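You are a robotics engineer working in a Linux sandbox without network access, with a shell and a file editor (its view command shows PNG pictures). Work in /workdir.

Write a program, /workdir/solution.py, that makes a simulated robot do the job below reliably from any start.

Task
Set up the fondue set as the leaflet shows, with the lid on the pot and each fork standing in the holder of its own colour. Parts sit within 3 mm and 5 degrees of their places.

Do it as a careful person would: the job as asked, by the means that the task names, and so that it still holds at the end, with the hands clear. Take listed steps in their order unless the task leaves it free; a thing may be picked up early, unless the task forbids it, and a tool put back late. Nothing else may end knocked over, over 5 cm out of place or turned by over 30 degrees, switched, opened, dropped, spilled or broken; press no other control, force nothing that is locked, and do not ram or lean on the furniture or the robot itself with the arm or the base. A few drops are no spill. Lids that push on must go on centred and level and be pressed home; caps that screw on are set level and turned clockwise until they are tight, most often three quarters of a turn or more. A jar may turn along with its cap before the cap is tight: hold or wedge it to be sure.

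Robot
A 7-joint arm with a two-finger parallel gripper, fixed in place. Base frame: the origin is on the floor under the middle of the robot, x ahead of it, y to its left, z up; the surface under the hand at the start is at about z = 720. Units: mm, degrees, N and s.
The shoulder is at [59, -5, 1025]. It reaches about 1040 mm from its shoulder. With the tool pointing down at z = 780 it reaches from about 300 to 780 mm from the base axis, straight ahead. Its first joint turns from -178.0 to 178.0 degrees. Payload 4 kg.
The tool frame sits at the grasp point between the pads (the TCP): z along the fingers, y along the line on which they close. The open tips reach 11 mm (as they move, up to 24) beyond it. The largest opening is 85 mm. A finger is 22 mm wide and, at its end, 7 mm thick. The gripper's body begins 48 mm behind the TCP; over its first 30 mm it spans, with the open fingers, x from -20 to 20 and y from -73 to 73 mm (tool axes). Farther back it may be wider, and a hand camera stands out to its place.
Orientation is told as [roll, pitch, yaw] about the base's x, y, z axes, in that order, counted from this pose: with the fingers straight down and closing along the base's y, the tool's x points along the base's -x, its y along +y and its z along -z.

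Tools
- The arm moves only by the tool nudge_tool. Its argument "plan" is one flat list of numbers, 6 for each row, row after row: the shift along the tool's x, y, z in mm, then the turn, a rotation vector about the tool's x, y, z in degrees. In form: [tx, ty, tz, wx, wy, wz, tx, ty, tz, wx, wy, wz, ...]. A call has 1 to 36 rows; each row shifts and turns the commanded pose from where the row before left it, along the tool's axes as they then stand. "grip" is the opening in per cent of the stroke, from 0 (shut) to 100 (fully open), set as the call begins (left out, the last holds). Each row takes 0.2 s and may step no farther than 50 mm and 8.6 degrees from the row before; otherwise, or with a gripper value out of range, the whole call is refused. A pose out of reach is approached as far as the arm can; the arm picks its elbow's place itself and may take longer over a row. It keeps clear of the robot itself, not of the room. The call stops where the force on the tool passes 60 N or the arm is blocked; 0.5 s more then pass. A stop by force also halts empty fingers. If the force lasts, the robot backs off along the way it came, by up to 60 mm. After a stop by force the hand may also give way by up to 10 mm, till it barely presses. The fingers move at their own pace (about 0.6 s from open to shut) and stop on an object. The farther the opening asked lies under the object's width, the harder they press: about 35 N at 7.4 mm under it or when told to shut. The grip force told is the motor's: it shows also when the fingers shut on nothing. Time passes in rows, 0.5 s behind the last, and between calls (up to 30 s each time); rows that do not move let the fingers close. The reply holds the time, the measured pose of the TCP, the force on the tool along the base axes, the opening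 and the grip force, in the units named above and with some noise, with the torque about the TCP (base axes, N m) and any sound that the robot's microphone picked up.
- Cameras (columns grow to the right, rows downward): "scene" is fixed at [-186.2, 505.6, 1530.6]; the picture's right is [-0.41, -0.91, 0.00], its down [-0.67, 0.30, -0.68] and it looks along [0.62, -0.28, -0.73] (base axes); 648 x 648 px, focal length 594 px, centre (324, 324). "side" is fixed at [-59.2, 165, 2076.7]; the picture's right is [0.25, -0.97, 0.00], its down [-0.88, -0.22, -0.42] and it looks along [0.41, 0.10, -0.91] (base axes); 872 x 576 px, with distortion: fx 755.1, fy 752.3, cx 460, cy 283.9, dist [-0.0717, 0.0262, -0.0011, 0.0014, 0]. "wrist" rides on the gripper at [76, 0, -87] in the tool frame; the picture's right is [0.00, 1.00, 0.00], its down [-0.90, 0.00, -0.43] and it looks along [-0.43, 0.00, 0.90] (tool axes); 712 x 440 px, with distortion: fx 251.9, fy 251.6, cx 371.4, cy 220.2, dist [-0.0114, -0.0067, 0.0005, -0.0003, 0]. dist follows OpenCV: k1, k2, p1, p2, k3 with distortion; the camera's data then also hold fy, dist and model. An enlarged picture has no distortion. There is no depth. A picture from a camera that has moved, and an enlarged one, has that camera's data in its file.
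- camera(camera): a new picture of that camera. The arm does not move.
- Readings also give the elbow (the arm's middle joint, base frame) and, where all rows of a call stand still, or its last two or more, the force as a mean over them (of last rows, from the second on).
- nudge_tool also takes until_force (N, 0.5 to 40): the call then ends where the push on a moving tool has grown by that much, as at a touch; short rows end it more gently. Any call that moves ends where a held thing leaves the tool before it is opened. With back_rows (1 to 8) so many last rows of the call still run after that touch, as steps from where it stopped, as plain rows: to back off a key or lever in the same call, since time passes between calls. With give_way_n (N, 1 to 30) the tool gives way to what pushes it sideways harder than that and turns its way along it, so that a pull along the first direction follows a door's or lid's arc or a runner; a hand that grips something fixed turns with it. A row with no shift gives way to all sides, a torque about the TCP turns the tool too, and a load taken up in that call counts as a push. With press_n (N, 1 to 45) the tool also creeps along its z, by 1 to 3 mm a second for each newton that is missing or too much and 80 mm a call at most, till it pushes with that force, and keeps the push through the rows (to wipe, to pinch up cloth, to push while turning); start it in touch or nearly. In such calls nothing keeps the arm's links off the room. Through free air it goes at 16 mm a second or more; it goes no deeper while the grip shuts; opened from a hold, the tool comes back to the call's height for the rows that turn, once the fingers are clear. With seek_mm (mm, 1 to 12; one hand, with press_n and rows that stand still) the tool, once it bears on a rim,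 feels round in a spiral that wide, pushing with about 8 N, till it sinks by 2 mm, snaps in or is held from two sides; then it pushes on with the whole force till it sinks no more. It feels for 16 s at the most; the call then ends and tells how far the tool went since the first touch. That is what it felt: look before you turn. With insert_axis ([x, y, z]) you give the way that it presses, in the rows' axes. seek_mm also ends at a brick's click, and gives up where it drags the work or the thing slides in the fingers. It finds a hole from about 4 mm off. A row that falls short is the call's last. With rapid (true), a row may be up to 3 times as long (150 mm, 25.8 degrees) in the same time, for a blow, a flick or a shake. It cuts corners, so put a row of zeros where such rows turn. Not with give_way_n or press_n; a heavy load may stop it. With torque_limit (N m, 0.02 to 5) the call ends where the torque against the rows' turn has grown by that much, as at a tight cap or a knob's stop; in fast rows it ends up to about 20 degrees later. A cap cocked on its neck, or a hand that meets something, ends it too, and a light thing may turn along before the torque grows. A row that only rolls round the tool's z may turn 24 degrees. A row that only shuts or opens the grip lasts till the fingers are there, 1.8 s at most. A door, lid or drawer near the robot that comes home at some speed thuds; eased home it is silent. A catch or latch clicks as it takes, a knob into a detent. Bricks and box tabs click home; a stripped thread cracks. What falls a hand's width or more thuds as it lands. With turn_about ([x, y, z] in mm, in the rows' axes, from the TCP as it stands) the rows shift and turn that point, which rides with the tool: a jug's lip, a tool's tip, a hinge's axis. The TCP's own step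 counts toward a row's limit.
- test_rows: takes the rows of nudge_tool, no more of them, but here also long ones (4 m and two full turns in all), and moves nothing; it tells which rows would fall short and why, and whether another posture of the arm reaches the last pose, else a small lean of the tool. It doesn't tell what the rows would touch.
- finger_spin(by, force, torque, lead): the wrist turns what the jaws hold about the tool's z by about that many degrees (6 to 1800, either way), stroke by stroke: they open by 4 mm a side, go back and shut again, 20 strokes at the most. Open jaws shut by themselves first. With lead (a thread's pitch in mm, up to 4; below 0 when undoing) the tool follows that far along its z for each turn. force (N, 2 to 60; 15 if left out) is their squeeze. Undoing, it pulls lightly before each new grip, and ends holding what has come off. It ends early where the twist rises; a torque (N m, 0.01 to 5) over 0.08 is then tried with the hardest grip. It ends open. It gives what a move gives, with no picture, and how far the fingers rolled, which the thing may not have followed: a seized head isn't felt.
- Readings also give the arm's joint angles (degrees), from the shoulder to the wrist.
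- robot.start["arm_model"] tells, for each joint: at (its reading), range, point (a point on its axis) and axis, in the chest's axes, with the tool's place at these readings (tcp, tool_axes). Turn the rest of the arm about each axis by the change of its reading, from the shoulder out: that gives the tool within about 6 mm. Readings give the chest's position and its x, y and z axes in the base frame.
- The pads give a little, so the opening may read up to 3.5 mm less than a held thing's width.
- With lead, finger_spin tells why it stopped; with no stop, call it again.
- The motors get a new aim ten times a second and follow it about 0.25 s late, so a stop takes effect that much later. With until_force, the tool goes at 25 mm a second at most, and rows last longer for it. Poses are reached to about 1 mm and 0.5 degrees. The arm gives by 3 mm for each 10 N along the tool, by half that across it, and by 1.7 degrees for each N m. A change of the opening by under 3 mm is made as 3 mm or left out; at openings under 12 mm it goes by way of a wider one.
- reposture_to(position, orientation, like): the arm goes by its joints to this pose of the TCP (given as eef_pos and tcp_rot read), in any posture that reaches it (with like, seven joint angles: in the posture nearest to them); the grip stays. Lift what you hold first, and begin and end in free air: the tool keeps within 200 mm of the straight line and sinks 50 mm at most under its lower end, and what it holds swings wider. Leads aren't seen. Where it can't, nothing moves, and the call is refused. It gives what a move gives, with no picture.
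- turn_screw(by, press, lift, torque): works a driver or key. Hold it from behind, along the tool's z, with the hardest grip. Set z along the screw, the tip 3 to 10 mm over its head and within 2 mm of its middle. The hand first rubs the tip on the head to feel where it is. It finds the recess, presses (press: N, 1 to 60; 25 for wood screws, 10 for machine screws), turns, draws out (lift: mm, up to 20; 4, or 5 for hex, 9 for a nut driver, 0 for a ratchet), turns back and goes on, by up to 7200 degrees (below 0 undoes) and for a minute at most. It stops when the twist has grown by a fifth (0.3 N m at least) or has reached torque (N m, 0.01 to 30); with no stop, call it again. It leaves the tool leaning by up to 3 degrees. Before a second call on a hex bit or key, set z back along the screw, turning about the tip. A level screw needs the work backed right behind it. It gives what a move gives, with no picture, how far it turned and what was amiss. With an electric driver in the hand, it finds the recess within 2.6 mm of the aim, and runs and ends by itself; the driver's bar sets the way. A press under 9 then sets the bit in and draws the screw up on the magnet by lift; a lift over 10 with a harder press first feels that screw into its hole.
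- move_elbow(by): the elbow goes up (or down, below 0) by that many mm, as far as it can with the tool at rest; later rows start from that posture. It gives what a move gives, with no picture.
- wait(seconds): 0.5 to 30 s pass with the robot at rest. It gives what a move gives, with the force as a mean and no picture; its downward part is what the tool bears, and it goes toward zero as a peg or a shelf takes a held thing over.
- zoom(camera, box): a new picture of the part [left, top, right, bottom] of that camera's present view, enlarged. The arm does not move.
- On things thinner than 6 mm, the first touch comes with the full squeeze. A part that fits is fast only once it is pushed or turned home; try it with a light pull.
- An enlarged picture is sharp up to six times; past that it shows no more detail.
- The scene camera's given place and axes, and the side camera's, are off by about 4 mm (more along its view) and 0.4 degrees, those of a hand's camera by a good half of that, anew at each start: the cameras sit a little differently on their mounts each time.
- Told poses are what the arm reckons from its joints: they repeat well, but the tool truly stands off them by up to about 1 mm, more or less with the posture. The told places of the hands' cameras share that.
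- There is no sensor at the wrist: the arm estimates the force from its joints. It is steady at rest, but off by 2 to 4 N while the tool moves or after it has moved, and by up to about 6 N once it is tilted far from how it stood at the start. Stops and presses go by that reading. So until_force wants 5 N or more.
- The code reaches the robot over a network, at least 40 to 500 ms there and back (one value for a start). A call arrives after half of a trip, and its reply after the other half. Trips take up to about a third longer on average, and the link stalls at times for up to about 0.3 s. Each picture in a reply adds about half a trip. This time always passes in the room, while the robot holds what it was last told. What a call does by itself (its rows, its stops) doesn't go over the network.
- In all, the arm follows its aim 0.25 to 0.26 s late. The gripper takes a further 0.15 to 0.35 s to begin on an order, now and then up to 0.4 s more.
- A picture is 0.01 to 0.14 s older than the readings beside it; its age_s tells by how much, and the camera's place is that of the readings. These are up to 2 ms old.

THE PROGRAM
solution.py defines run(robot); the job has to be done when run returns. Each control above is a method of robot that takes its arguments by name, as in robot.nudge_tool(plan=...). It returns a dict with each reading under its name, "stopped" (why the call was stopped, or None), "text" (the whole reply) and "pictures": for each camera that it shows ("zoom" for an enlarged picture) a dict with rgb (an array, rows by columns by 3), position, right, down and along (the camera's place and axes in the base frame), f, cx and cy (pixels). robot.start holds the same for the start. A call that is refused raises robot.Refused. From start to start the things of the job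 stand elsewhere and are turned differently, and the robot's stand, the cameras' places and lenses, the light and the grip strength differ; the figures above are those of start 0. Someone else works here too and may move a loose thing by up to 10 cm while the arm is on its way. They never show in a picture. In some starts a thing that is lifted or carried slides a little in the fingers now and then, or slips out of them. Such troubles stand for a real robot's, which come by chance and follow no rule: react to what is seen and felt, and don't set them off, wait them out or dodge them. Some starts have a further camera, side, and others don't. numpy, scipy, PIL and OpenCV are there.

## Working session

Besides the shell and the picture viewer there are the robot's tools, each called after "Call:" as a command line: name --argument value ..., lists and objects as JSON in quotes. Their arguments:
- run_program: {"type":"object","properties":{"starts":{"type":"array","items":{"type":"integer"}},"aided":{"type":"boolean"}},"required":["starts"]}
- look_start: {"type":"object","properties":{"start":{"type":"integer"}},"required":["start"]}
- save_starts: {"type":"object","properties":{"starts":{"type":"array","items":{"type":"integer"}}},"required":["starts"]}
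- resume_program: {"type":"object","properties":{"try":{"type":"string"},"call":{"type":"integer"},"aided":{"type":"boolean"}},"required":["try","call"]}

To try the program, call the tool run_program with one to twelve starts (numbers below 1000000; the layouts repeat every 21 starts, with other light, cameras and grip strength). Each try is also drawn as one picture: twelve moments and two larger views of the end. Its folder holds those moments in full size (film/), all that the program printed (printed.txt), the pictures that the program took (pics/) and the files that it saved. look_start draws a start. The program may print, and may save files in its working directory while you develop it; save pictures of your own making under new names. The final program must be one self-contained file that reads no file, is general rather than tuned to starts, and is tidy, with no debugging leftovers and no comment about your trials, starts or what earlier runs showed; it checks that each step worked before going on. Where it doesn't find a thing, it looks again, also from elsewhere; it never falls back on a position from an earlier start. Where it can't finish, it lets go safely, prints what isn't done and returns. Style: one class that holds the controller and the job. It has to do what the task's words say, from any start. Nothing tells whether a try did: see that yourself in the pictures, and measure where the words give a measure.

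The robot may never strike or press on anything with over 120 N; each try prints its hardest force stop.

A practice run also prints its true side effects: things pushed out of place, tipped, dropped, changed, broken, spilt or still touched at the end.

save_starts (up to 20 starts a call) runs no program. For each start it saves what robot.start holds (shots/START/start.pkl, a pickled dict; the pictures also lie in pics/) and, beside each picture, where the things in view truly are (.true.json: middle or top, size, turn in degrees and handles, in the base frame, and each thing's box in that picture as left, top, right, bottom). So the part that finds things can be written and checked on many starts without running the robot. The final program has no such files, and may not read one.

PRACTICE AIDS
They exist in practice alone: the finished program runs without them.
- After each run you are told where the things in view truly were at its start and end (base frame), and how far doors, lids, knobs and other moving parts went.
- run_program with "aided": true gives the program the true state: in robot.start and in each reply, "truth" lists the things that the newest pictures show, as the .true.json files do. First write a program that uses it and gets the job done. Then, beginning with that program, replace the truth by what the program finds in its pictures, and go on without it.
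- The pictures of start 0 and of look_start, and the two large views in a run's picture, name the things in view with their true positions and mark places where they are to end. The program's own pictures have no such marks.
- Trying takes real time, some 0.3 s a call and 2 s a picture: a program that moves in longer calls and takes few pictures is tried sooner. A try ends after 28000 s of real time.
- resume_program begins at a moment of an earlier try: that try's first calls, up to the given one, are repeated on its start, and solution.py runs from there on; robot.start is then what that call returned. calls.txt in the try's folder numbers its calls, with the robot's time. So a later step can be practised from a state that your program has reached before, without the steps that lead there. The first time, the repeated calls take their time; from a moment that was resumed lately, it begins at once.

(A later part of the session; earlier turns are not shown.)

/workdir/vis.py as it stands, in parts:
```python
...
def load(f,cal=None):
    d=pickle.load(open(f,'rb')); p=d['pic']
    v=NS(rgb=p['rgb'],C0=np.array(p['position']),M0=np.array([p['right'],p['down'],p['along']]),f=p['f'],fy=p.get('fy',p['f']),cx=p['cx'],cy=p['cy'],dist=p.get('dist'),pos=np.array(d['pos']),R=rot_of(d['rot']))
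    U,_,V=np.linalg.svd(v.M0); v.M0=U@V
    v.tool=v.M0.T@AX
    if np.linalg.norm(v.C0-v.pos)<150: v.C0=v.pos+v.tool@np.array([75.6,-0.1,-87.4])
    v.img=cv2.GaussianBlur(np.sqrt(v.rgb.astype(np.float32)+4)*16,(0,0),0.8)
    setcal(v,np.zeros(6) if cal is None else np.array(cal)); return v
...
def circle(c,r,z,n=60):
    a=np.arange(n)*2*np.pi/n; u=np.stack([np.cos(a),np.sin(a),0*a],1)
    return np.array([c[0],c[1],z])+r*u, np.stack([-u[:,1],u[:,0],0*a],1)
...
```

View /workdir/v/a.png

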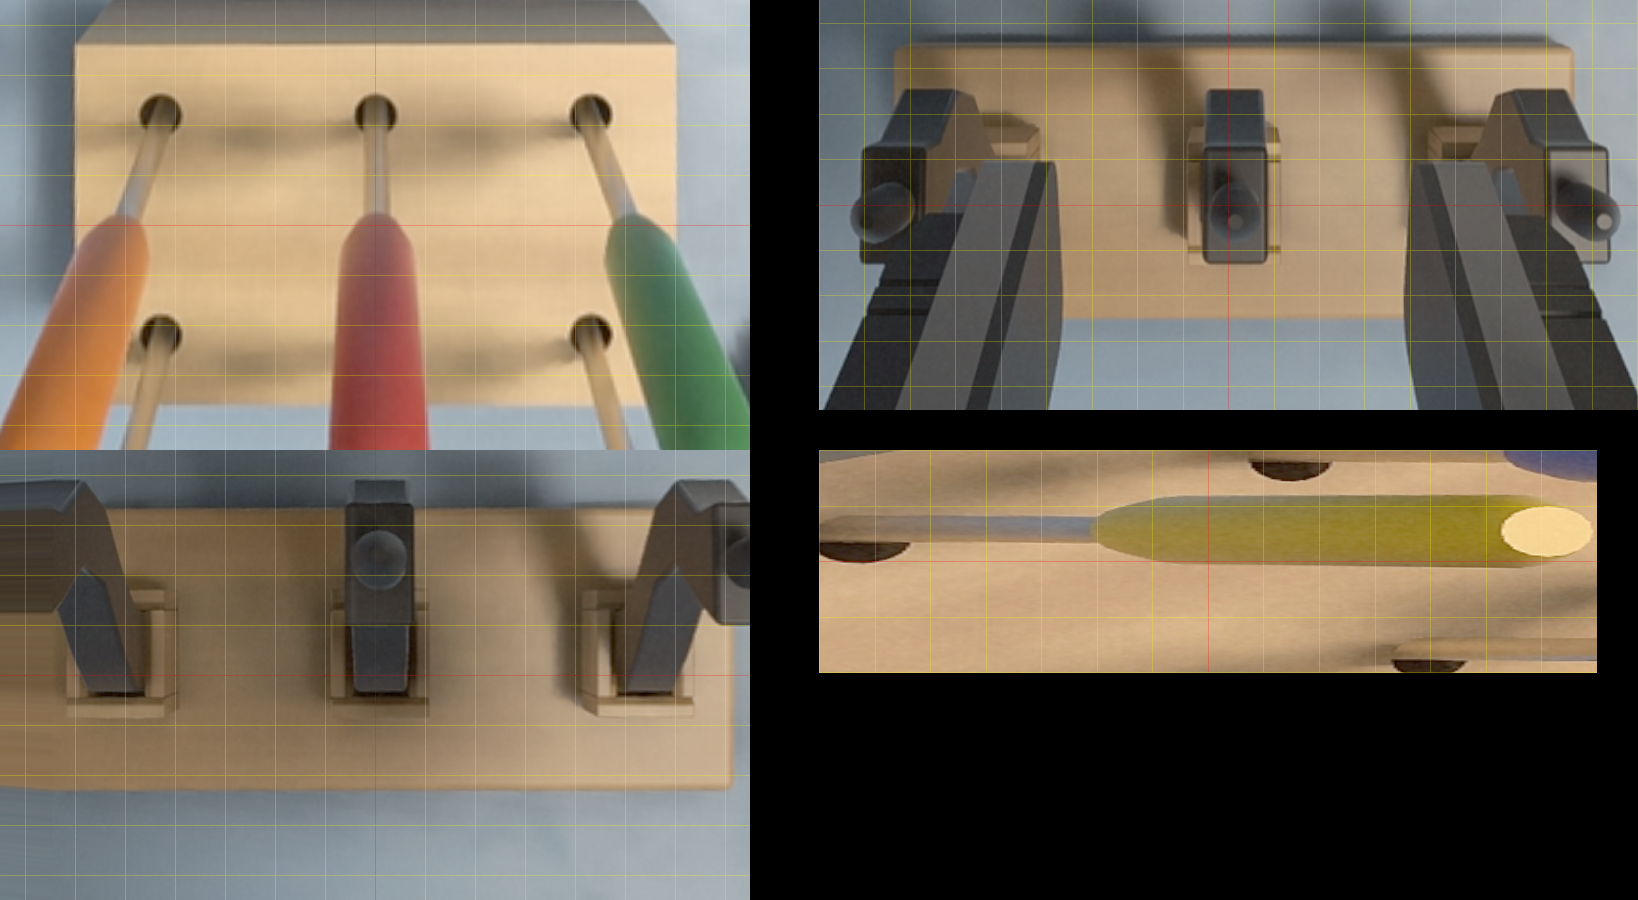

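```bash
cd /workdir; mkdir -p src; cat > src/a_geometry.py <<'E'
"""Sets up the fondue set: burner, legs, ring, pot, lid and forks, in the leaflet's order.

Every thing is modelled from a few turned or extruded solids. The models are found in the hand
camera's pictures, fitted to their edges, and also serve to keep the hand clear of the other things.
Poses are 4 x 4 matrices in the robot's base frame; units are mm, degrees and N.
"""
import os, pickle, time  # DEV
from functools import lru_cache
from types import SimpleNamespace

import cv2
import numpy as np
from numpy.linalg import inv, norm
from scipy.optimize import linear_sum_assignment
from scipy.spatial import cKDTree
from scipy.spatial.transform import Rotation

# ---------------------------------------------------------------- poses

UP = np.array([0.0, 0.0, 1.0])


def shift(x=0.0, y=0.0, z=0.0):
    pose = np.eye(4)
    pose[:3, 3] = x, y, z
    return pose


def turn(axes, degrees):
    pose = np.eye(4)
    pose[:3, :3] = Rotation.from_euler(axes, degrees, degrees=True).as_matrix()
    return pose


def motion(step):
    """The pose of a shift (mm) and a rotation vector (degrees)."""
    pose = shift(*step[:3])
    pose[:3, :3] = Rotation.from_rotvec(step[3:6], degrees=True).as_matrix()
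    return pose


def step_of(pose):
    return np.r_[pose[:3, 3], Rotation.from_matrix(pose[:3, :3]).as_rotvec(degrees=True)]


def apply(pose, points):
    return np.asarray(points, float) @ pose[:3, :3].T + pose[:3, 3]


def unit(vectors):
    return vectors / (norm(vectors, axis=-1, keepdims=True) + 1e-12)


def wrap(degrees, period=360.0):
    return (degrees + period / 2) % period - period / 2


def bearing(vector):
    return np.degrees(np.arctan2(vector[1], vector[0]))


def heading(degrees):
    return turn("z", degrees)[:3, 0]


def angle_between(a, b):
    return np.degrees(np.arctan2(norm(np.cross(a, b)), a @ b))


def swing(a, b):
    """The shortest turn that takes direction a to direction b."""
    return motion(np.r_[0, 0, 0, unit(np.cross(a, b)) * angle_between(a, b)])


def tilt_of(pose):
    return angle_between(pose[:3, 2], UP)


def yaw_of(pose):
    return bearing((swing(pose[:3, 2], UP) @ pose)[:3, 0])


def level(position, yaw=0.0):
    return shift(*position) @ turn("z", yaw)


def raised(pose, height):
    return shift(z=height) @ pose


FINGERS_DOWN = turn("y", 180)


def hand_pose(position, yaw, lean=0.0):
    """The tool pointing down, leaning its fingers toward the camera's side by lean."""
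    return level(position, yaw) @ FINGERS_DOWN @ turn("y", lean)


# ---------------------------------------------------------------- solids


def solid(outline, half, frame, tint, seen):
    """An outline turned about z (half is None), or extruded along z by half to either side."""
    corners = np.array(outline, float)
    sides = np.roll(corners, -1, 0) - corners
    if np.sum(corners[:, 0] * sides[:, 1] - corners[:, 1] * sides[:, 0]) < 0:
        return solid(corners[::-1], half, frame, tint, seen)
    body = SimpleNamespace(corners=corners, sides=sides, normals=unit(sides[:, ::-1] * [1, -1]), half=half,
                           frame=np.eye(4) if frame is None else frame, tint=tint, seen=seen)
    skin = skin_of(body)
    body.skin = apply(body.frame, skin)
    body.centre = (body.skin.min(0) + body.skin.max(0)) / 2
    body.radius = norm(body.skin - body.centre, axis=1).max() + 1
    return body


def lathe(outline, tint=None, frame=None, seen=True):
    return solid(outline, None, frame, tint, seen)


def prism(outline, half, tint=None, frame=None, seen=True):
    return solid(outline, half, frame, tint, seen)


def tube(inner, outer, low, high, tint=None, frame=None, seen=True):
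    return lathe([(inner, low), (outer, low), (outer, high), (inner, high)], tint, frame, seen)


def box(xs, ys, zs, tint=None, frame=np.eye(4), seen=True):
    outline = [(xs[0], ys[0]), (xs[1], ys[0]), (xs[1], ys[1]), (xs[0], ys[1])]
    return prism(outline, abs(zs[1] - zs[0]) / 2, tint, frame @ shift(z=np.mean(zs)), seen)


def spread(length, spacing, least=1, most=200):
    count = int(np.clip(np.ceil(length / spacing), least, most))
    return (np.arange(count) + 0.5) / count


def encloses(body, points):
    a, b = body.corners, body.corners + body.sides
    x, y = points[:, :1], points[:, 1:2]
    crossing = a[:, 0] + (y - a[:, 1]) * body.sides[:, 0] / (body.sides[:, 1] + 1e-12)
    return (((a[:, 1] > y) != (b[:, 1] > y)) & (x < crossing)).sum(1) % 2 == 1


def skin_of(body):
    """Points spread over the surface, in the solid's own frame."""
    spacing = max(3.0, np.ptp(body.corners, axis=0).max() / 40)
    rim = np.vstack([corner + np.outer(np.linspace(0, 1, int(norm(side) / spacing) + 2)[:-1], side)
                     for corner, side in zip(body.corners, body.sides)])
    if body.half is None:
        rounds = [(r, z, 2 * np.pi * spread(2 * np.pi * r, spacing, most=300)) for r, z in rim]
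        return np.vstack([np.c_[r * np.cos(a), r * np.sin(a), np.full(len(a), z)] for r, z, a in rounds])
    low, high = body.corners.min(0), body.corners.max(0)
    grid = np.mgrid[low[0] + 1:high[0]:spacing, low[1] + 1:high[1]:spacing].reshape(2, -1).T
    face = grid[encloses(body, grid)]
    layers = [(rim, z) for z in np.linspace(-body.half, body.half, int(2 * body.half / spacing) + 2)]
    return np.vstack([np.c_[flat, np.full(len(flat), z)]
                      for flat, z in layers + [(face, -body.half), (face, body.half)]])


def first_hit(body, eye, rays):
    """How far each ray from the eye runs before it meets the solid, all in the solid's own frame."""
    (x0, y0), (dx, dy) = body.corners.T, body.sides.T
    with np.errstate(divide="ignore", invalid="ignore"):
        if body.half is None:
            flat = np.abs(dy) < 1e-9
            slope = np.where(flat, 0, dx / dy)
            start, growth = x0 + slope * (eye[2] - y0), slope * rays[:, 2:]
            a = np.sum(rays[:, :2] ** 2, 1)[:, None] - growth ** 2
            b = (rays[:, :2] @ eye[:2])[:, None] - start * growth
            root = np.sqrt(b * b - a * (eye[:2] @ eye[:2] - start ** 2))
            runs = np.where(flat, (y0 - eye[2]) / rays[:, 2:], np.stack([-b - root, -b + root]) / a)
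            radius = np.hypot(eye[0] + runs * rays[:, :1], eye[1] + runs * rays[:, 1:2])
            share = np.where(flat, (radius - x0) / dx, (eye[2] + runs * rays[:, 2:] - y0) / dy)
            return np.where((share >= 0) & (share <= 1) & (runs > 0), runs, np.inf).min((0, 2))
        cross = rays[:, :1] * dy - rays[:, 1:2] * dx
        runs = ((x0 - eye[0]) * dy - (y0 - eye[1]) * dx) / cross
        share = ((x0 - eye[0]) * rays[:, 1:2] - (y0 - eye[1]) * rays[:, :1]) / cross
        met = (share >= 0) & (share <= 1) & (runs > 0) & (np.abs(eye[2] + runs * rays[:, 2:]) <= body.half)
        cap = (np.copysign(body.half, eye[2]) - eye[2]) / rays[:, 2]
        capped = (cap > 0) & encloses(body, eye[:2] + cap[:, None] * rays[:, :2])
        return np.minimum(np.where(met, runs, np.inf).min(1), np.where(capped, cap, np.inf))


def in_sight(points, eye, things):
    """Which points the eye sees past the things, given as (solids, pose)."""
    rays, lengths = unit(points - eye), norm(points - eye, axis=1)
    free = np.ones(len(points), bool)
    for solids, pose in things:
        for body in solids:
            offset = apply(pose, body.centre) - eye
            near = free & (offset @ offset - (rays @ offset) ** 2 < body.radius ** 2)
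            if near.any():
                back = inv(pose @ body.frame)
                free[near] = first_hit(body, apply(back, eye), rays[near] @ back[:3, :3].T) > lengths[near] - 0.6
    return free


def edges_of(body, eye):
    """The creases and outlines that the eye may see, as rows of point, direction and weight."""
    found = []

    def add(points, direction, one, other):
        sight = eye - points
        front = np.sum(sight * one, 1) > 0, np.sum(sight * other, 1) > 0
        crease = np.sum(np.atleast_2d(one * other), 1) < 0.93
        weight = np.where(front[0] != front[1], 1.0, np.where(front[0] & crease, 0.6, 0.0))
        found.append(np.c_[points, np.broadcast_to(direction, points.shape), weight][weight > 0])

    for corner, side, normal, before in zip(body.corners, body.sides, body.normals, np.roll(body.normals, 1, 0)):
        along = corner + np.outer(spread(norm(side), 2.5, most=30), side)
        if body.half is not None:
            normal, before = np.r_[normal, 0], np.r_[before, 0]
            for sign in (-1, 1):
                add(np.c_[along, np.full(len(along), sign * body.half)], unit(np.r_[side, 0]), normal, sign * UP)
            heights = (2 * spread(2 * body.half, 2.5, most=30) - 1) * body.half
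            add(np.r_[corner, 0] + np.outer(heights, UP), UP, normal, before)
            continue
        if corner[0] > 0.5:
            a = 2 * np.pi * spread(2 * np.pi * corner[0], 2.5, 10, 96)
            out = np.c_[np.cos(a), np.sin(a), 0 * a]
            add(corner[0] * out + corner[1] * UP, np.cross(UP, out),
                normal[0] * out + normal[1] * UP, before[0] * out + before[1] * UP)
        if normal[0] > 0.1 and norm(side) > 2.4:
            cosine = (corner[0] + normal[1] / normal[0] * (corner[1] - eye[2])) / (np.hypot(*eye[:2]) + 1e-9)
            for sign in (-1, 1) if abs(cosine) < 1 else ():
                out = heading(bearing(eye) + sign * np.degrees(np.arccos(cosine)))
                points = np.outer(along[:, 0], out) + np.outer(along[:, 1], UP)
                found.append(np.c_[points, np.tile(np.r_[unit(side[0] * out + side[1] * UP), 1], (len(points), 1))])
    return np.vstack(found)


def visible_edges(solids, pose, eye, others=()):
    """Points, directions and weights of a thing's edges in sight of the eye."""
    found = []
    for body in solids:
        if body.seen:
            frame = pose @ body.frame
            rows = edges_of(body, apply(inv(frame), eye))
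            found.append(np.c_[apply(frame, rows[:, :3]), rows[:, 3:6] @ frame[:3, :3].T, rows[:, 6]])
    rows = np.vstack(found)
    rows = rows[in_sight(rows[:, :3], eye, [(solids, pose), *others])]
    return rows[:, :3], rows[:, 3:6], rows[:, 6]


def visible_tints(solids, pose, eye, others=()):
    """For each tint of a thing, the points of that tint in sight of the eye."""
    found = {}
    for tint in dict.fromkeys(body.tint for body in solids if body.tint):
        points = apply(pose, np.vstack([body.skin for body in solids if body.tint == tint]))
        points = points[::len(points) // 1500 + 1]
        found[tint] = points[in_sight(points, eye, [(solids, pose), *others])]
    return found


def cloud_of(solids):
    return np.vstack([body.skin for body in solids])


E
cat > src/b_models.py <<'E'
# ---------------------------------------------------------------- the kit and the hand

UPRIGHT = turn("x", 90)
PLATE_TOP = 9.2
HOLDER_TOP = 59.0
HOLDERS = [level(102 * heading(a)) for a in (-50, -25, 0, 230, 205, 180)]
SOCKETS = [level(62 * heading(a) + PLATE_TOP * UP, a) for a in (270, 30, 150)]
POCKETS = [shift(0, y, 11) for y in (-52, 0, 52)]
BLOCK_HOLES = [shift(x, y, 46) for x in (-43, 0, 43) for y in (-22, 22)]
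FORK_TINTS = ("red", "orange", "yellow", "green", "blue", "white")
FORK_LENGTH = 165.0


def socket(frame, tint, length, width, height):
    walls = [box((s * length, s * (length + 4)), (-width - 4, width + 4), (0, height), tint, frame, False)
             for s in (-1, 1)]
    return walls + [box((-length, length), (s * width, s * (width + 4)), (0, height), tint, frame, False)
                    for s in (-1, 1)]


def fork_solids(tint):
    handle = [(0, 90), (3.6, 90), (6.2, 99), (6.5, 161), (4.5, 165), (0, 165)]
    return [lathe(handle, tint), tube(0, 2.4, 22, 90), tube(0, 2.6, 0, 22, seen=False)]


SOLIDS = {
    "base": [tube(0, 117.9, 0, PLATE_TOP, "iron"),
             lathe([(27.4, PLATE_TOP), (31.9, PLATE_TOP), (31.9, 16.2), (29.5, 16.2), (27.4, 14)], "iron"),
             *[lathe([(4, PLATE_TOP), (8.9, PLATE_TOP), (8.9, HOLDER_TOP), (6.55, HOLDER_TOP), (4, 56)], None, at)
               for at in HOLDERS],
             *[wall for at in SOCKETS for wall in socket(at, None, 8.2, 5.2, 18)]],
    "cup": [lathe([(0, 0), (25.5, 0), (27, 1.5), (27, 26.7), (25.8, 28), (24.3, 28), (23, 25.5), (23, 3), (0, 3)])],
    "tin": [lathe([(0, 0), (21, 0), (22.5, 1.5), (22.5, 34.5), (21, 36), (0, 36)]), tube(0, 18.45, 36, 36.2, "gel")],
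    "collar": [lathe([(23, 0), (26.6, 0), (26.6, 12.5), (25, 17), (12, 17), (12, 9), (23, 9)], "brass")],
    "leg": [prism([(-6.4, 0), (6.4, 0), (8, 2), (8, 20), (13.3, 32), (23.6, 48), (25.5, 62), (18.5, 76), (18.5, 85),
                   (1.3, 85), (3.8, 77), (11.8, 62), (10, 48), (-1.5, 32), (-8, 20), (-8, 2)], 5, "iron", UPRIGHT),
            lathe([(0, 85), (3.5, 85), (3.5, 93.7), (1, 98), (0, 98)], "iron", shift(10))],
    "ring": [lathe([(51, 0), (64, 0), (64, 10), (53.2, 10), (51, 7.8)], "iron"),
             *[tube(4, 10.3, 0, 10, "iron", level(72 * heading(a))) for a in (30, 150, 270)]],
    "pot": [lathe([(0, 6), (58.5, 6), (63, 12), (65.5, 35), (66, 62), (63, 62), (62.5, 35), (59, 13), (0, 13)]),
            tube(0, 50.5, 0, 6), tube(0, 52, 13, 13.5, "cream", seen=False),
            *[prism([(64, -17.5), (83, -14.5), (86, -11.5), (86, 11.5), (83, 14.5), (64, 17.5)], 3.7, "red",
                    level(49.8 * UP, a)) for a in (0, 180)]],
    "lid": [lathe([(0, 6), (66, 6), (66, 9), (50, 14), (20, 18), (0, 18)], "red"), tube(0, 61, 0, 6),
            lathe([(0, 18), (8, 18), (8, 27), (14.8, 29.5), (14.8, 38), (12.6, 40), (0, 40)], "iron")],
    "rack": [box((-30, 30), (-75, 75), (0, 10.5), "wood"),
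             *[wall for at in POCKETS for wall in socket(at, None, 8.8, 5.8, 14)]],
    "block": [box((-60, 60), (-36, 36), (0, 46), "wood"), *[tube(0, 4.2, 0, 0.1, None, at) for at in BLOCK_HOLES]],
    "leaflet": [box((-210, 210), (0, 25), (0, 1), "paper"), box((-210, 210), (-25, 0), (0, 1), "table", seen=False),
                box((-210, 210), (0, 2), (0, 320), None, turn("x", -22), False)],
    "fork": fork_solids(None),
    **{tint + " fork": fork_solids(tint) for tint in FORK_TINTS},
}

# How a thing is looked for on the table: the height of its telling face, and the turn after which it repeats.
FACES = {"base": (PLATE_TOP, 0), "cup": (28, 0), "tin": (36, 0), "collar": (17, 0), "ring": (10, 120),
         "pot": (58, 180), "lid": (9, 0), "rack": (10.5, 180), "block": (46, 180), "leaflet": (1, 360)}

# Hue and its tolerance, range of saturation, and range of brightness against the table's.
TINTS = {"table": (140, 35, 0.14, 0.45, -9, 9), "iron": (0, 180, 0, 0.22, -9, -0.4),
         "paper": (0, 180, 0, 0.12, -0.45, 9), "white": (0, 180, 0, 0.15, -0.8, 9),
         "cream": (-68, 40, 0.06, 0.3, -0.6, 9), "wood": (-58, 25, 0.17, 0.6, -1.3, 9),
         "brass": (-78, 22, 0.3, 9, -9, 9), "gel": (166, 20, 0.3, 9, -9, 9),
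         "red": (-2, 19, 0.3, 9, -9, 9), "orange": (-42, 20, 0.3, 9, -9, 9), "yellow": (-82, 19, 0.45, 9, -9, 9),
         "green": (-146, 30, 0.25, 9, -9, 9), "blue": (122, 22, 0.38, 9, -9, 9)}
TABLE_CHROMA = np.array([-0.20, 0.17])

MOUNT = shift(75.6, 0, -87.4) @ turn("zy", [90, -25.5])
SHOULDER = np.array([60.0, 0.0, 1025.0])
WRIST_LENGTH = 309.5
ARM_REACH = 720.0
FULL_OPENING = 85.0

HAND_BODY = [box((-20, 20), (-42, 42), (-100, -48)), tube(0, 40, -320, -100)]
HAND_FITTINGS = [box((-56, -30), (-18, 18), (-123, -84)), box((38, 80), (-46, 46), (-168, -140)),
                 box((62, 99), (-20, 20), (-117, -82))]


def finger_reach(opening):
    """How far the tips stand beyond the TCP."""
    return np.sqrt(57.15 ** 2 - (opening / 2 - 6.2) ** 2) - 33.15


@lru_cache(maxsize=None)
def hand_solids(opening):
    h, t = opening / 2, finger_reach(opening)
    knuckle = np.array([60 + 0.17 * opening, -68 - 0.29 * opening])
    pad = [(h, t), (h + 7, t), (h + 7, t - 6), (h + 13, t - 8), (h + 13, t - 38), (h, t - 38)]
    link = [(h + 1, t - 38), (h + 14, t - 38), (h + 32, t - 47), knuckle, knuckle - [8, 8], (30, -96), (6, -72)]
    sides = [turn("xz", [90, 90 * sign]) for sign in (-1, 1)]
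    return HAND_BODY + [prism(part, half, None, side) for side in sides for part, half in ((pad, 11), (link, 16))]


@lru_cache(maxsize=None)
def hand_cloud(opening):
    return thinned(cloud_of(hand_solids(opening) + HAND_FITTINGS), 5.0)


@lru_cache(maxsize=None)
def thing_cloud(kind):
    return thinned(cloud_of(SOLIDS[kind]), 3.0)


def thinned(points, cell):
    return points[np.unique(np.floor(points / cell), axis=0, return_index=True)[1]]


E
cat > src/c_vision.py <<'E'
# ---------------------------------------------------------------- pictures


def view_of(picture, camera, hand=()):
    """A picture with the pose of its camera, and the hand where that may hide things."""
    rgb = picture["rgb"].astype(np.float32)
    tones = cv2.GaussianBlur(np.sqrt(rgb + 8), (0, 0), 0.7)
    grain = np.median(norm(tones[::3, 2:] - tones[::3, :-2], axis=2))
    logs = np.log(cv2.GaussianBlur(rgb, (0, 0), 1.0) + 6)
    colour = np.dstack([logs[..., 0] - logs[..., 1], logs[..., 2] - logs[..., 1], logs.mean(2)])
    return SimpleNamespace(camera=camera, hand=list(hand), tones=tones, colour=colour, grain=max(grain, 0.04),
                           rgb=picture["rgb"],  # DEV
                           **lens_of(picture))


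def lens_of(picture):
    return dict(focal=np.array([picture["f"], picture.get("fy", picture["f"])]),
                centre=np.array([picture["cx"], picture["cy"]]) - 0.5,
                dist=picture.get("dist", np.zeros(5)), size=np.array(picture["rgb"].shape[1::-1]))


def told_camera(picture):
    pose = shift(*picture["position"])
    pose[:3, :3] = Rotation.from_matrix(np.c_[picture["right"], picture["down"], picture["along"]]).as_matrix()
    return pose


def project(view, points):
    """The pixels of the points, and which of them lie in the picture."""
    local = apply(inv(view.camera), points)
    depth = np.maximum(local[..., 2], 1.0)
    x, y = local[..., 0] / depth, local[..., 1] / depth
    k1, k2, p1, p2, k3 = view.dist
    r = np.minimum(x * x + y * y, 3.0)
    gain = 1 + r * (k1 + r * (k2 + r * k3))
    pixels = view.centre + view.focal * np.stack([x * gain + 2 * p1 * x * y + p2 * (r + 2 * x * x),
                                                  y * gain + 2 * p2 * x * y + p1 * (r + 2 * y * y)], -1)
    return pixels, (local[..., 2] > 1) & np.all((pixels > 1) & (pixels < view.size - 2), -1)


def sample(image, pixels):
    grid = pixels.astype(np.float32)
    values = cv2.remap(image, grid if grid.ndim == 3 else grid[None], None, cv2.INTER_LINEAR,
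                       borderMode=cv2.BORDER_REPLICATE)
    return values if grid.ndim == 3 else values[0]


def has_tint(colour, tint):
    hue, tolerance, pale, deep, dark, bright = TINTS[tint]
    a, b, light = np.moveaxis(colour, -1, 0)
    saturation = np.hypot(a, b)
    return ((np.abs(wrap(np.degrees(np.arctan2(b, a)) - hue)) <= tolerance)
            & (saturation >= pale) & (saturation <= deep) & (light >= dark) & (light <= bright))


def table_colour(view):
    """The table is the bluest large surface in a wide view."""
    colour = cv2.blur(view.colour, (9, 9))[::4, ::4].reshape(-1, 3)
    blueness = colour[:, 1] - colour[:, 0]
    return np.median(colour[blueness > np.percentile(blueness, 92) - 0.12], 0)


def balance(view, table):
    """Takes the colour cast out of a view, and counts its brightness from the table's."""
    view.colour -= np.r_[table[:2] - TABLE_CHROMA, table[2]].astype(np.float32)
    thin = view.colour[::4, ::4]
    lights = thin[has_tint(thin, "table"), 2]
    if len(lights) > 0.08 * thin[..., 2].size:
        view.colour[..., 2] -= np.percentile(lights, 60)
    return view


def colours_at(points, views, things):
    """The colours that the views show at those of the points that are in sight."""
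    found = [np.zeros((0, 3))]
    for view in views:
        pixels, inside = project(view, points)
        inside &= in_sight(points, view.camera[:3, 3], [*things, *view.hand])
        if inside.any():
            found.append(sample(view.colour, pixels[inside]))
    return np.vstack(found)


def tint_share(kind, pose, views, others=()):
    """The share of a thing's tinted surface that the views show in that tint."""
    matches = []
    for tint in dict.fromkeys(body.tint for body in SOLIDS[kind] if body.tint):
        points = apply(pose, cloud_of([body for body in SOLIDS[kind] if body.tint == tint]))
        colours = colours_at(points[::len(points) // 1500 + 1], views, [(SOLIDS[kind], pose), *others])
        matches.extend(has_tint(colours, tint))
    return float(np.mean(matches)) if matches else 1.0


def flat_maps(views, grid, tints):
    """Edge directions and tints on a level grid, as the mean of the views that show each cell."""
    maps, count = np.zeros((2 + len(tints), *grid.shape[:2]), np.float32), np.zeros(grid.shape[:2], np.float32)
    for view in views:
        pixels, shown = project(view, grid)
        coarse = grid[::4, ::4]
        free = in_sight(coarse.reshape(-1, 3), view.camera[:3, 3], view.hand).reshape(coarse.shape[:2])
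        free = cv2.erode(free.astype(np.uint8), np.ones((3, 3), np.uint8))
        shown &= cv2.resize(free, grid.shape[1::-1], interpolation=cv2.INTER_NEAREST) > 0
        tones, colour = sample(view.tones, pixels), sample(view.colour, pixels)
        gx, gy = cv2.Sobel(tones, cv2.CV_32F, 1, 0) / 4, cv2.Sobel(tones, cv2.CV_32F, 0, 1) / 4
        energy = np.sum(gx * gx + gy * gy, 2) + 0.8
        layers = [np.sum(gy * gy - gx * gx, 2) / energy, -2 * np.sum(gx * gy, 2) / energy]
        maps += shown * np.array(layers + [has_tint(colour, tint) for tint in tints], np.float32)
        count += shown
    return maps / np.maximum(count, 1)


def search(kind, rest, face, period, views, centre, reach, cell=2.0):
    """The likeliest places of a thing that lies as rest says, its telling face at the height face.

    Returns (score, pose) pairs, the best first.
    """
    solids, eye = SOLIDS[kind], np.array([0.3, 0.2, 1e5])
    points, directions, _ = visible_edges(solids, rest, eye)
    on_face = (np.abs(points[:, 2] - face) < 7) & (np.abs(directions[:, 2]) < 0.5)
    points, directions = points[on_face], directions[on_face]
    tints = visible_tints(solids, rest, eye)
    steps = np.arange(-reach, reach, cell)
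    grid = np.dstack([*np.meshgrid(centre[0] + steps, centre[1] + steps), np.full((len(steps),) * 2, face)])
    maps = flat_maps(views, grid, tints)
    span = norm(points[:, :2], axis=1).max()
    half = int(max(norm(p[:, :2], axis=1).max(initial=0) for p in [points, *tints.values()]) / cell) + 2

    def response(layer, where, values):
        kernel = np.zeros((2 * half + 1,) * 2, np.float32)
        cells = np.round(where[:, :2] / cell).astype(int) + half
        np.add.at(kernel, (cells[:, 1], cells[:, 0]), values / max(len(where), 1))
        return cv2.filter2D(layer, -1, kernel, borderType=cv2.BORDER_CONSTANT)

    best, best_yaw = np.full(grid.shape[:2], -1.0), np.zeros(grid.shape[:2])
    for yaw in np.arange(0, period, max(3.0, np.degrees(2.5 * cell / span))) if period else [0.0]:
        spin = turn("z", yaw)
        doubled = 2 * np.radians(bearing(directions.T) + yaw)
        score = sum(response(layer, apply(spin, points), part(doubled)) for layer, part in zip(maps, (np.cos, np.sin)))
        shares = [response(layer, apply(spin, where), 1.0) for layer, where in zip(maps[2:], tints.values())]
        score = score * (0.15 + 0.85 * np.mean(shares, 0)) if shares else score
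        best_yaw[score > best] = yaw
        best = np.maximum(best, score)
    found = []
    for _ in range(6):
        row, column = np.unravel_index(best.argmax(), best.shape)
        found.append((best[row, column], level([*grid[row, column, :2], 0], best_yaw[row, column]) @ rest))
        cv2.circle(best, (int(column), int(row)), int(min(span, 40) / cell), -1.0, -1)
    return found


def trace(kind, pose, view, others, reach):
    """Looks across each visible edge of a thing for the edges in the picture, up to reach mm to either side.

    Returns rows of point, direction of the search, weight, pixel size, six offsets and their six strengths.
    """
    eye = view.camera[:3, 3]
    points, directions, weights = visible_edges(SOLIDS[kind], pose, eye, [*others, *view.hand])
    across = np.cross(unit(points - eye), directions)
    keep = project(view, points)[1] & (norm(across, axis=1) > 0.15)
    if not keep.any():
        return np.zeros((0, 20))
    points, across, weights = points[keep], unit(across[keep]), weights[keep]
    pixel = np.median(apply(inv(view.camera), points)[:, 2]) / view.focal[0]
    count = int(reach / pixel) + 5
    offsets = np.arange(-count, count + 1) * pixel
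    line = points[:, None] + offsets[:, None] * across[:, None]
    along = 1.5 * pixel * np.cross(across, unit(points - eye))[:, None]
    middle, shown = project(view, line)
    beside = project(view, line + along)[0] - middle
    tones = [sample(view.tones, middle + k * beside) for k in (-1, 0, 1)]
    mean = sum(tones) / 3
    slope = norm(mean[:, 2:] - mean[:, :-2], axis=2) * shown[:, 1:-1]
    oblique = norm(tones[2] - tones[0], axis=2)[:, 2:-2] / 1.5
    before, peak, after = slope[:, :-2], slope[:, 1:-1], slope[:, 2:]
    excess = np.maximum(peak - 0.7 * oblique - 1.5 * view.grain, 0) * ((peak > before) & (peak >= after))
    places = offsets[2:-2] + pixel * np.clip((before - after) / np.minimum(2 * (before - 2 * peak + after), -1e-6), -1, 1)
    top = np.argsort(-excess, 1)[:, :6]
    strengths = np.take_along_axis(excess / (excess + 0.35), top, 1)
    return np.c_[points, across, weights, np.full(len(points), pixel), np.take_along_axis(places, top, 1), strengths]


def levers(rows, frame):
    """How far each traced edge goes across itself for a unit step (mm, degree) along or about the frame's axes."""
    across = rows[:, 3:6]
    return np.c_[across @ frame[:3, :3], np.radians(np.cross(rows[:, :3] - frame[:3, 3], across) @ frame[:3, :3])]


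def agreement(rows, moved, blur):
    """For each edge, moved across by moved: how well the picture bears it out, and where it shows it."""
    gaps = rows[:, 8:14] - moved[:, None]
    votes = rows[:, 14:] * np.exp(-0.5 * (gaps / np.maximum(blur, 0.8 * rows[:, 7:8])) ** 2)
    best = votes.argmax(1)[:, None]
    return np.take_along_axis(votes, best, 1)[:, 0], np.take_along_axis(rows[:, 8:14], best, 1)[:, 0]


def scatter_step(rows, arms, so_far, reach, blur):
    """The step, in units of the prior's spread, that best lays the edges on the picture's: by random search."""
    rows, arms = rows[::len(rows) // 500 + 1], arms[::len(rows) // 500 + 1]
    offsets = np.arange(-reach, reach, blur / 2)
    table = np.array([agreement(rows, np.full(len(rows), s), blur)[0] for s in offsets]).T
    table = np.pad(table * (rows[:, 6] / rows[:, 6].sum())[:, None], ((0, 0), (1, 1))).astype(np.float32)
    shape = np.linalg.cholesky(inv(np.eye(6) + arms.T @ arms / len(arms) / (0.4 * reach) ** 2))
    random, steps = np.random.default_rng(0), np.zeros((1, 6))
    for width in (1.2, 0.5, 0.25, 0.12):
        tries = steps[random.integers(len(steps), size=1200)] + width * random.normal(size=(1200, 6)) @ shape.T
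        steps = np.vstack([steps, tries])
        cells = np.clip(((steps @ arms.T + reach) / (blur / 2) + 1.5).astype(int), 0, table.shape[1] - 1)
        score = 120 * table[np.arange(len(rows)), cells].sum(1) - 0.5 * np.sum((so_far + steps) ** 2, 1)
        steps = steps[np.argsort(-score)[:25]]
    return steps[0]


def settle_step(rows, arms, so_far, blur):
    """The same by reweighted least squares, for a model that already lies close."""
    step = np.zeros(arms.shape[1])
    trust = min(1.0, 120 / len(rows)) / 0.2 ** 2
    for _ in range(10):
        votes, places = agreement(rows, arms @ step, blur)
        weighted = arms.T * (trust * votes * rows[:, 6])
        step = np.linalg.solve(weighted @ arms + np.eye(len(step)), weighted @ places - so_far)
    return step


def fit(kind, guess, views, slack, others=(), frame=None, reach=6.0):
    """Fits a thing to the edges in the views. It may stand off the guess by about slack along and about the
    frame's axes. Returns its pose, and the share of its edges that the pictures bear out.
    """
    frame, slack = guess if frame is None else frame, np.array(slack, float)
    total, pose, support = np.zeros(6), guess, 0.0
    rounds = [(reach, reach / 6), (reach / 2, reach / 12)] if reach > 3 else []
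    for span, blur in rounds + [(2.0, 0.35), (1.0, None), (0.8, None)]:
        rows = np.vstack([trace(kind, pose, view, others, span) for view in views])
        if len(rows) < 12:
            return guess, 0.0
        arms = levers(rows, shift(*frame[:3, :3] @ (total * slack)[:3]) @ frame) * slack
        step = scatter_step(rows, arms, total, span, blur) if blur else settle_step(rows, arms, total, 0.3)
        total = total + step
        pose = frame @ motion(total * slack) @ inv(frame) @ guess
        support = np.average(agreement(rows, arms @ step, 0.35)[0], weights=rows[:, 6])
    return pose, support


E
cat > dev.py <<'E'
import glob,json,pickle,time,sys,cv2,numpy as np
exec(''.join(open(f).read() for f in sorted(glob.glob('src/[abc]_*.py'))))
np.set_printoptions(precision=2,suppress=True,linewidth=160)
def truth(s):
    T={}
    for t in max((json.load(open(f))['things'] for f in glob.glob(f'shots/{s}/pics/*.true.json')),key=len): T.setdefault(t['name'],[]).append(t)
    return T
def oldview(f,mount=MOUNT,opening=85):
    d=pickle.load(open(f,'rb')); p=d['pic']; tool=told_camera(p)@inv(MOUNT); tool[:3,3]=d['pos']
    v=view_of(p,tool@mount,[(hand_solids(opening),tool)]); v.tool=tool; return v
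def overlay(v,items,others=(),sc=1):
    im=(255*(v.rgb/255.)**0.7).astype(np.uint8); im=cv2.resize(im,None,fx=sc,fy=sc,interpolation=cv2.INTER_CUBIC)
    for kind,T in items:
        P,_,w=visible_edges(SOLIDS[kind] if isinstance(kind,str) else kind,T,v.camera[:3,3],[*others,*v.hand] if isinstance(kind,str) else [])
        px,ok=project(v,P)
        for u,ww in zip(px[ok],w[ok]): cv2.circle(im,tuple(int(round(((c+.5)*sc-.5)*16)) for c in u),9,(255,0,255) if ww>.9 else (0,255,0),-1,cv2.LINE_AA,4)
    return im
def show(f,ims,cols=2):
    h=max(i.shape[0] for i in ims); w=max(i.shape[1] for i in ims); rows=(len(ims)+cols-1)//cols
    M=np.zeros((rows*h,cols*w,3),np.uint8)
    for k,i in enumerate(ims):
        r,c=divmod(k,cols); M[r*h:r*h+i.shape[0],c*w:c*w+i.shape[1]]=i
    cv2.imwrite(f,M[...,::-1])
E
cat > t1.py <<'E'
from dev import *
print(MOUNT)
names={'base':'fondue stand base','cup':'burner cup','tin':'fuel tin','collar':'flame collar','ring':'pot ring','pot':'fondue pot','lid':'pot lid','rack':'bowed leg','block':'red fondue fork','leaflet':'fondue stand base'}
for d in sorted(glob.glob('runs/00[89]_*')):
    s=int(d.split('start')[1]); T=truth(s); V=[oldview(f'{d}/sv{k}.pkl') for k in range(3)]
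    tc=table_colour(V[1]); V=[balance(v,tc) for v in V]; B=T['fondue stand base'][0]['centre']; print(s,tc); out=[]
    t=time.time()
    for k,(h,per) in FACES.items():
        c=search(k,shift(z=720),720+h,per,V,B,480,cell=2 if k!='leaflet' else 4); tr=np.mean([x['centre'] for x in T[names[k]]],0)
        out.append(f"{k} {norm(c[0][1][:2,3]-tr[:2]):.0f}mm {c[0][0]:.2f}/{c[1][0]:.2f} y{wrap(yaw_of(c[0][1])-T[names[k]][0]['yaw'],per or 1e-9):.0f}")
    print('  ',' | '.join(out),round(time.time()-t,1))
E
python3 t1.py
```

```text
[[  0.    -0.9   -0.43  75.6 ]
 [  1.     0.     0.     0.  ]
 [  0.    -0.43   0.9  -87.4 ]
 [  0.     0.     0.     1.  ]]
19 [-0.16  0.13  5.07]
   base 3mm 0.37/0.13 y-0 | cup 757mm 0.74/0.74 y0 | tin 3mm 0.67/0.12 y0 | collar 3mm 0.71/0.32 y-0 | ring 6mm 0.50/0.15 y0 | pot 2mm 0.60/0.09 y1 | lid 4mm 0.51/0.13 y-0 | rack 14mm 0.46/0.29 y-2 | block 20mm 0.46/0.16 y1 | leaflet 263mm 0.60/0.56 y12 9.7
5 [-0.24  0.14  5.07]
   base 4mm 0.34/0.11 y-0 | cup 675mm 0.75/0.69 y-0 | tin 4mm 0.60/0.12 y0 | collar 6mm 0.63/0.46 y-0 | ring 13mm 0.44/0.16 y-3 | pot 3mm 0.58/0.08 y-0 | lid 2mm 0.43/0.16 y0 | rack 10mm 0.36/0.36 y-2 | block 11mm 0.45/0.15 y-1 | leaflet 219mm 0.70/0.62 y0 9.3
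10 [-0.15  0.14  5.17]
   base 4mm 0.44/0.10 y-0 | cup 752mm 0.77/0.59 y-0 | tin 4mm 0.69/0.11 y0 | collar 3mm 0.67/0.31 y-0 | ring 5mm 0.58/0.17 y-0 | pot 3mm 0.46/0.07 y-2 | lid 5mm 0.53/0.20 y0 | rack 14mm 0.48/0.29 y2 | block 21mm 0.48/0.16 y1 | leaflet 280mm 0.78/0.70 y5 9.4
13 [-0.17  0.1   4.96]
   base 2mm 0.25/0.08 y-0 | cup 299mm 0.73/0.68 y-0 | tin 2mm 0.68/0.08 y-0 | collar 1mm 0.71/0.41 y-0 | ring 10mm 0.39/0.13 y0 | pot 3mm 0.55/0.09 y-0 | lid 4mm 0.69/0.10 y0 | rack 13mm 0.49/0.31 y1 | block 20mm 0.46/0.19 y1 | leaflet 251mm 0.71/0.64 y1 9.5
15 [-0.14  0.08  4.96]
   base 3mm 0.42/0.14 y-0 | cup 731mm 0.75/0.71 y-0 | tin 0mm 0.70/0.12 y-0 | collar 0mm 0.72/0.44 y0 | ring 9mm 0.62/0.11 y1 | pot 4mm 0.46/0.09 y1 | lid 3mm 0.66/0.11 y-0 | rack 13mm 0.47/0.31 y-1 | block 19mm 0.46/0.15 y-1 | leaflet 278mm 0.61/0.54 y22 9.9
7 [-0.16  0.12  5.1 ]
   base 2mm 0.43/0.14 y-0 | cup 219mm 0.73/0.69 y-0 | tin 1mm 0.69/0.12 y0 | collar 1mm 0.76/0.29 y-0 | ring 10mm 0.54/0.12 y-1 | pot 3mm 0.58/0.09 y-0 | lid 1mm 0.58/0.12 y-0 | rack 9mm 0.51/0.25 y-0 | block 17mm 0.50/0.18 y0 | leaflet 293mm 0.69/0.62 y-3 9.5
```

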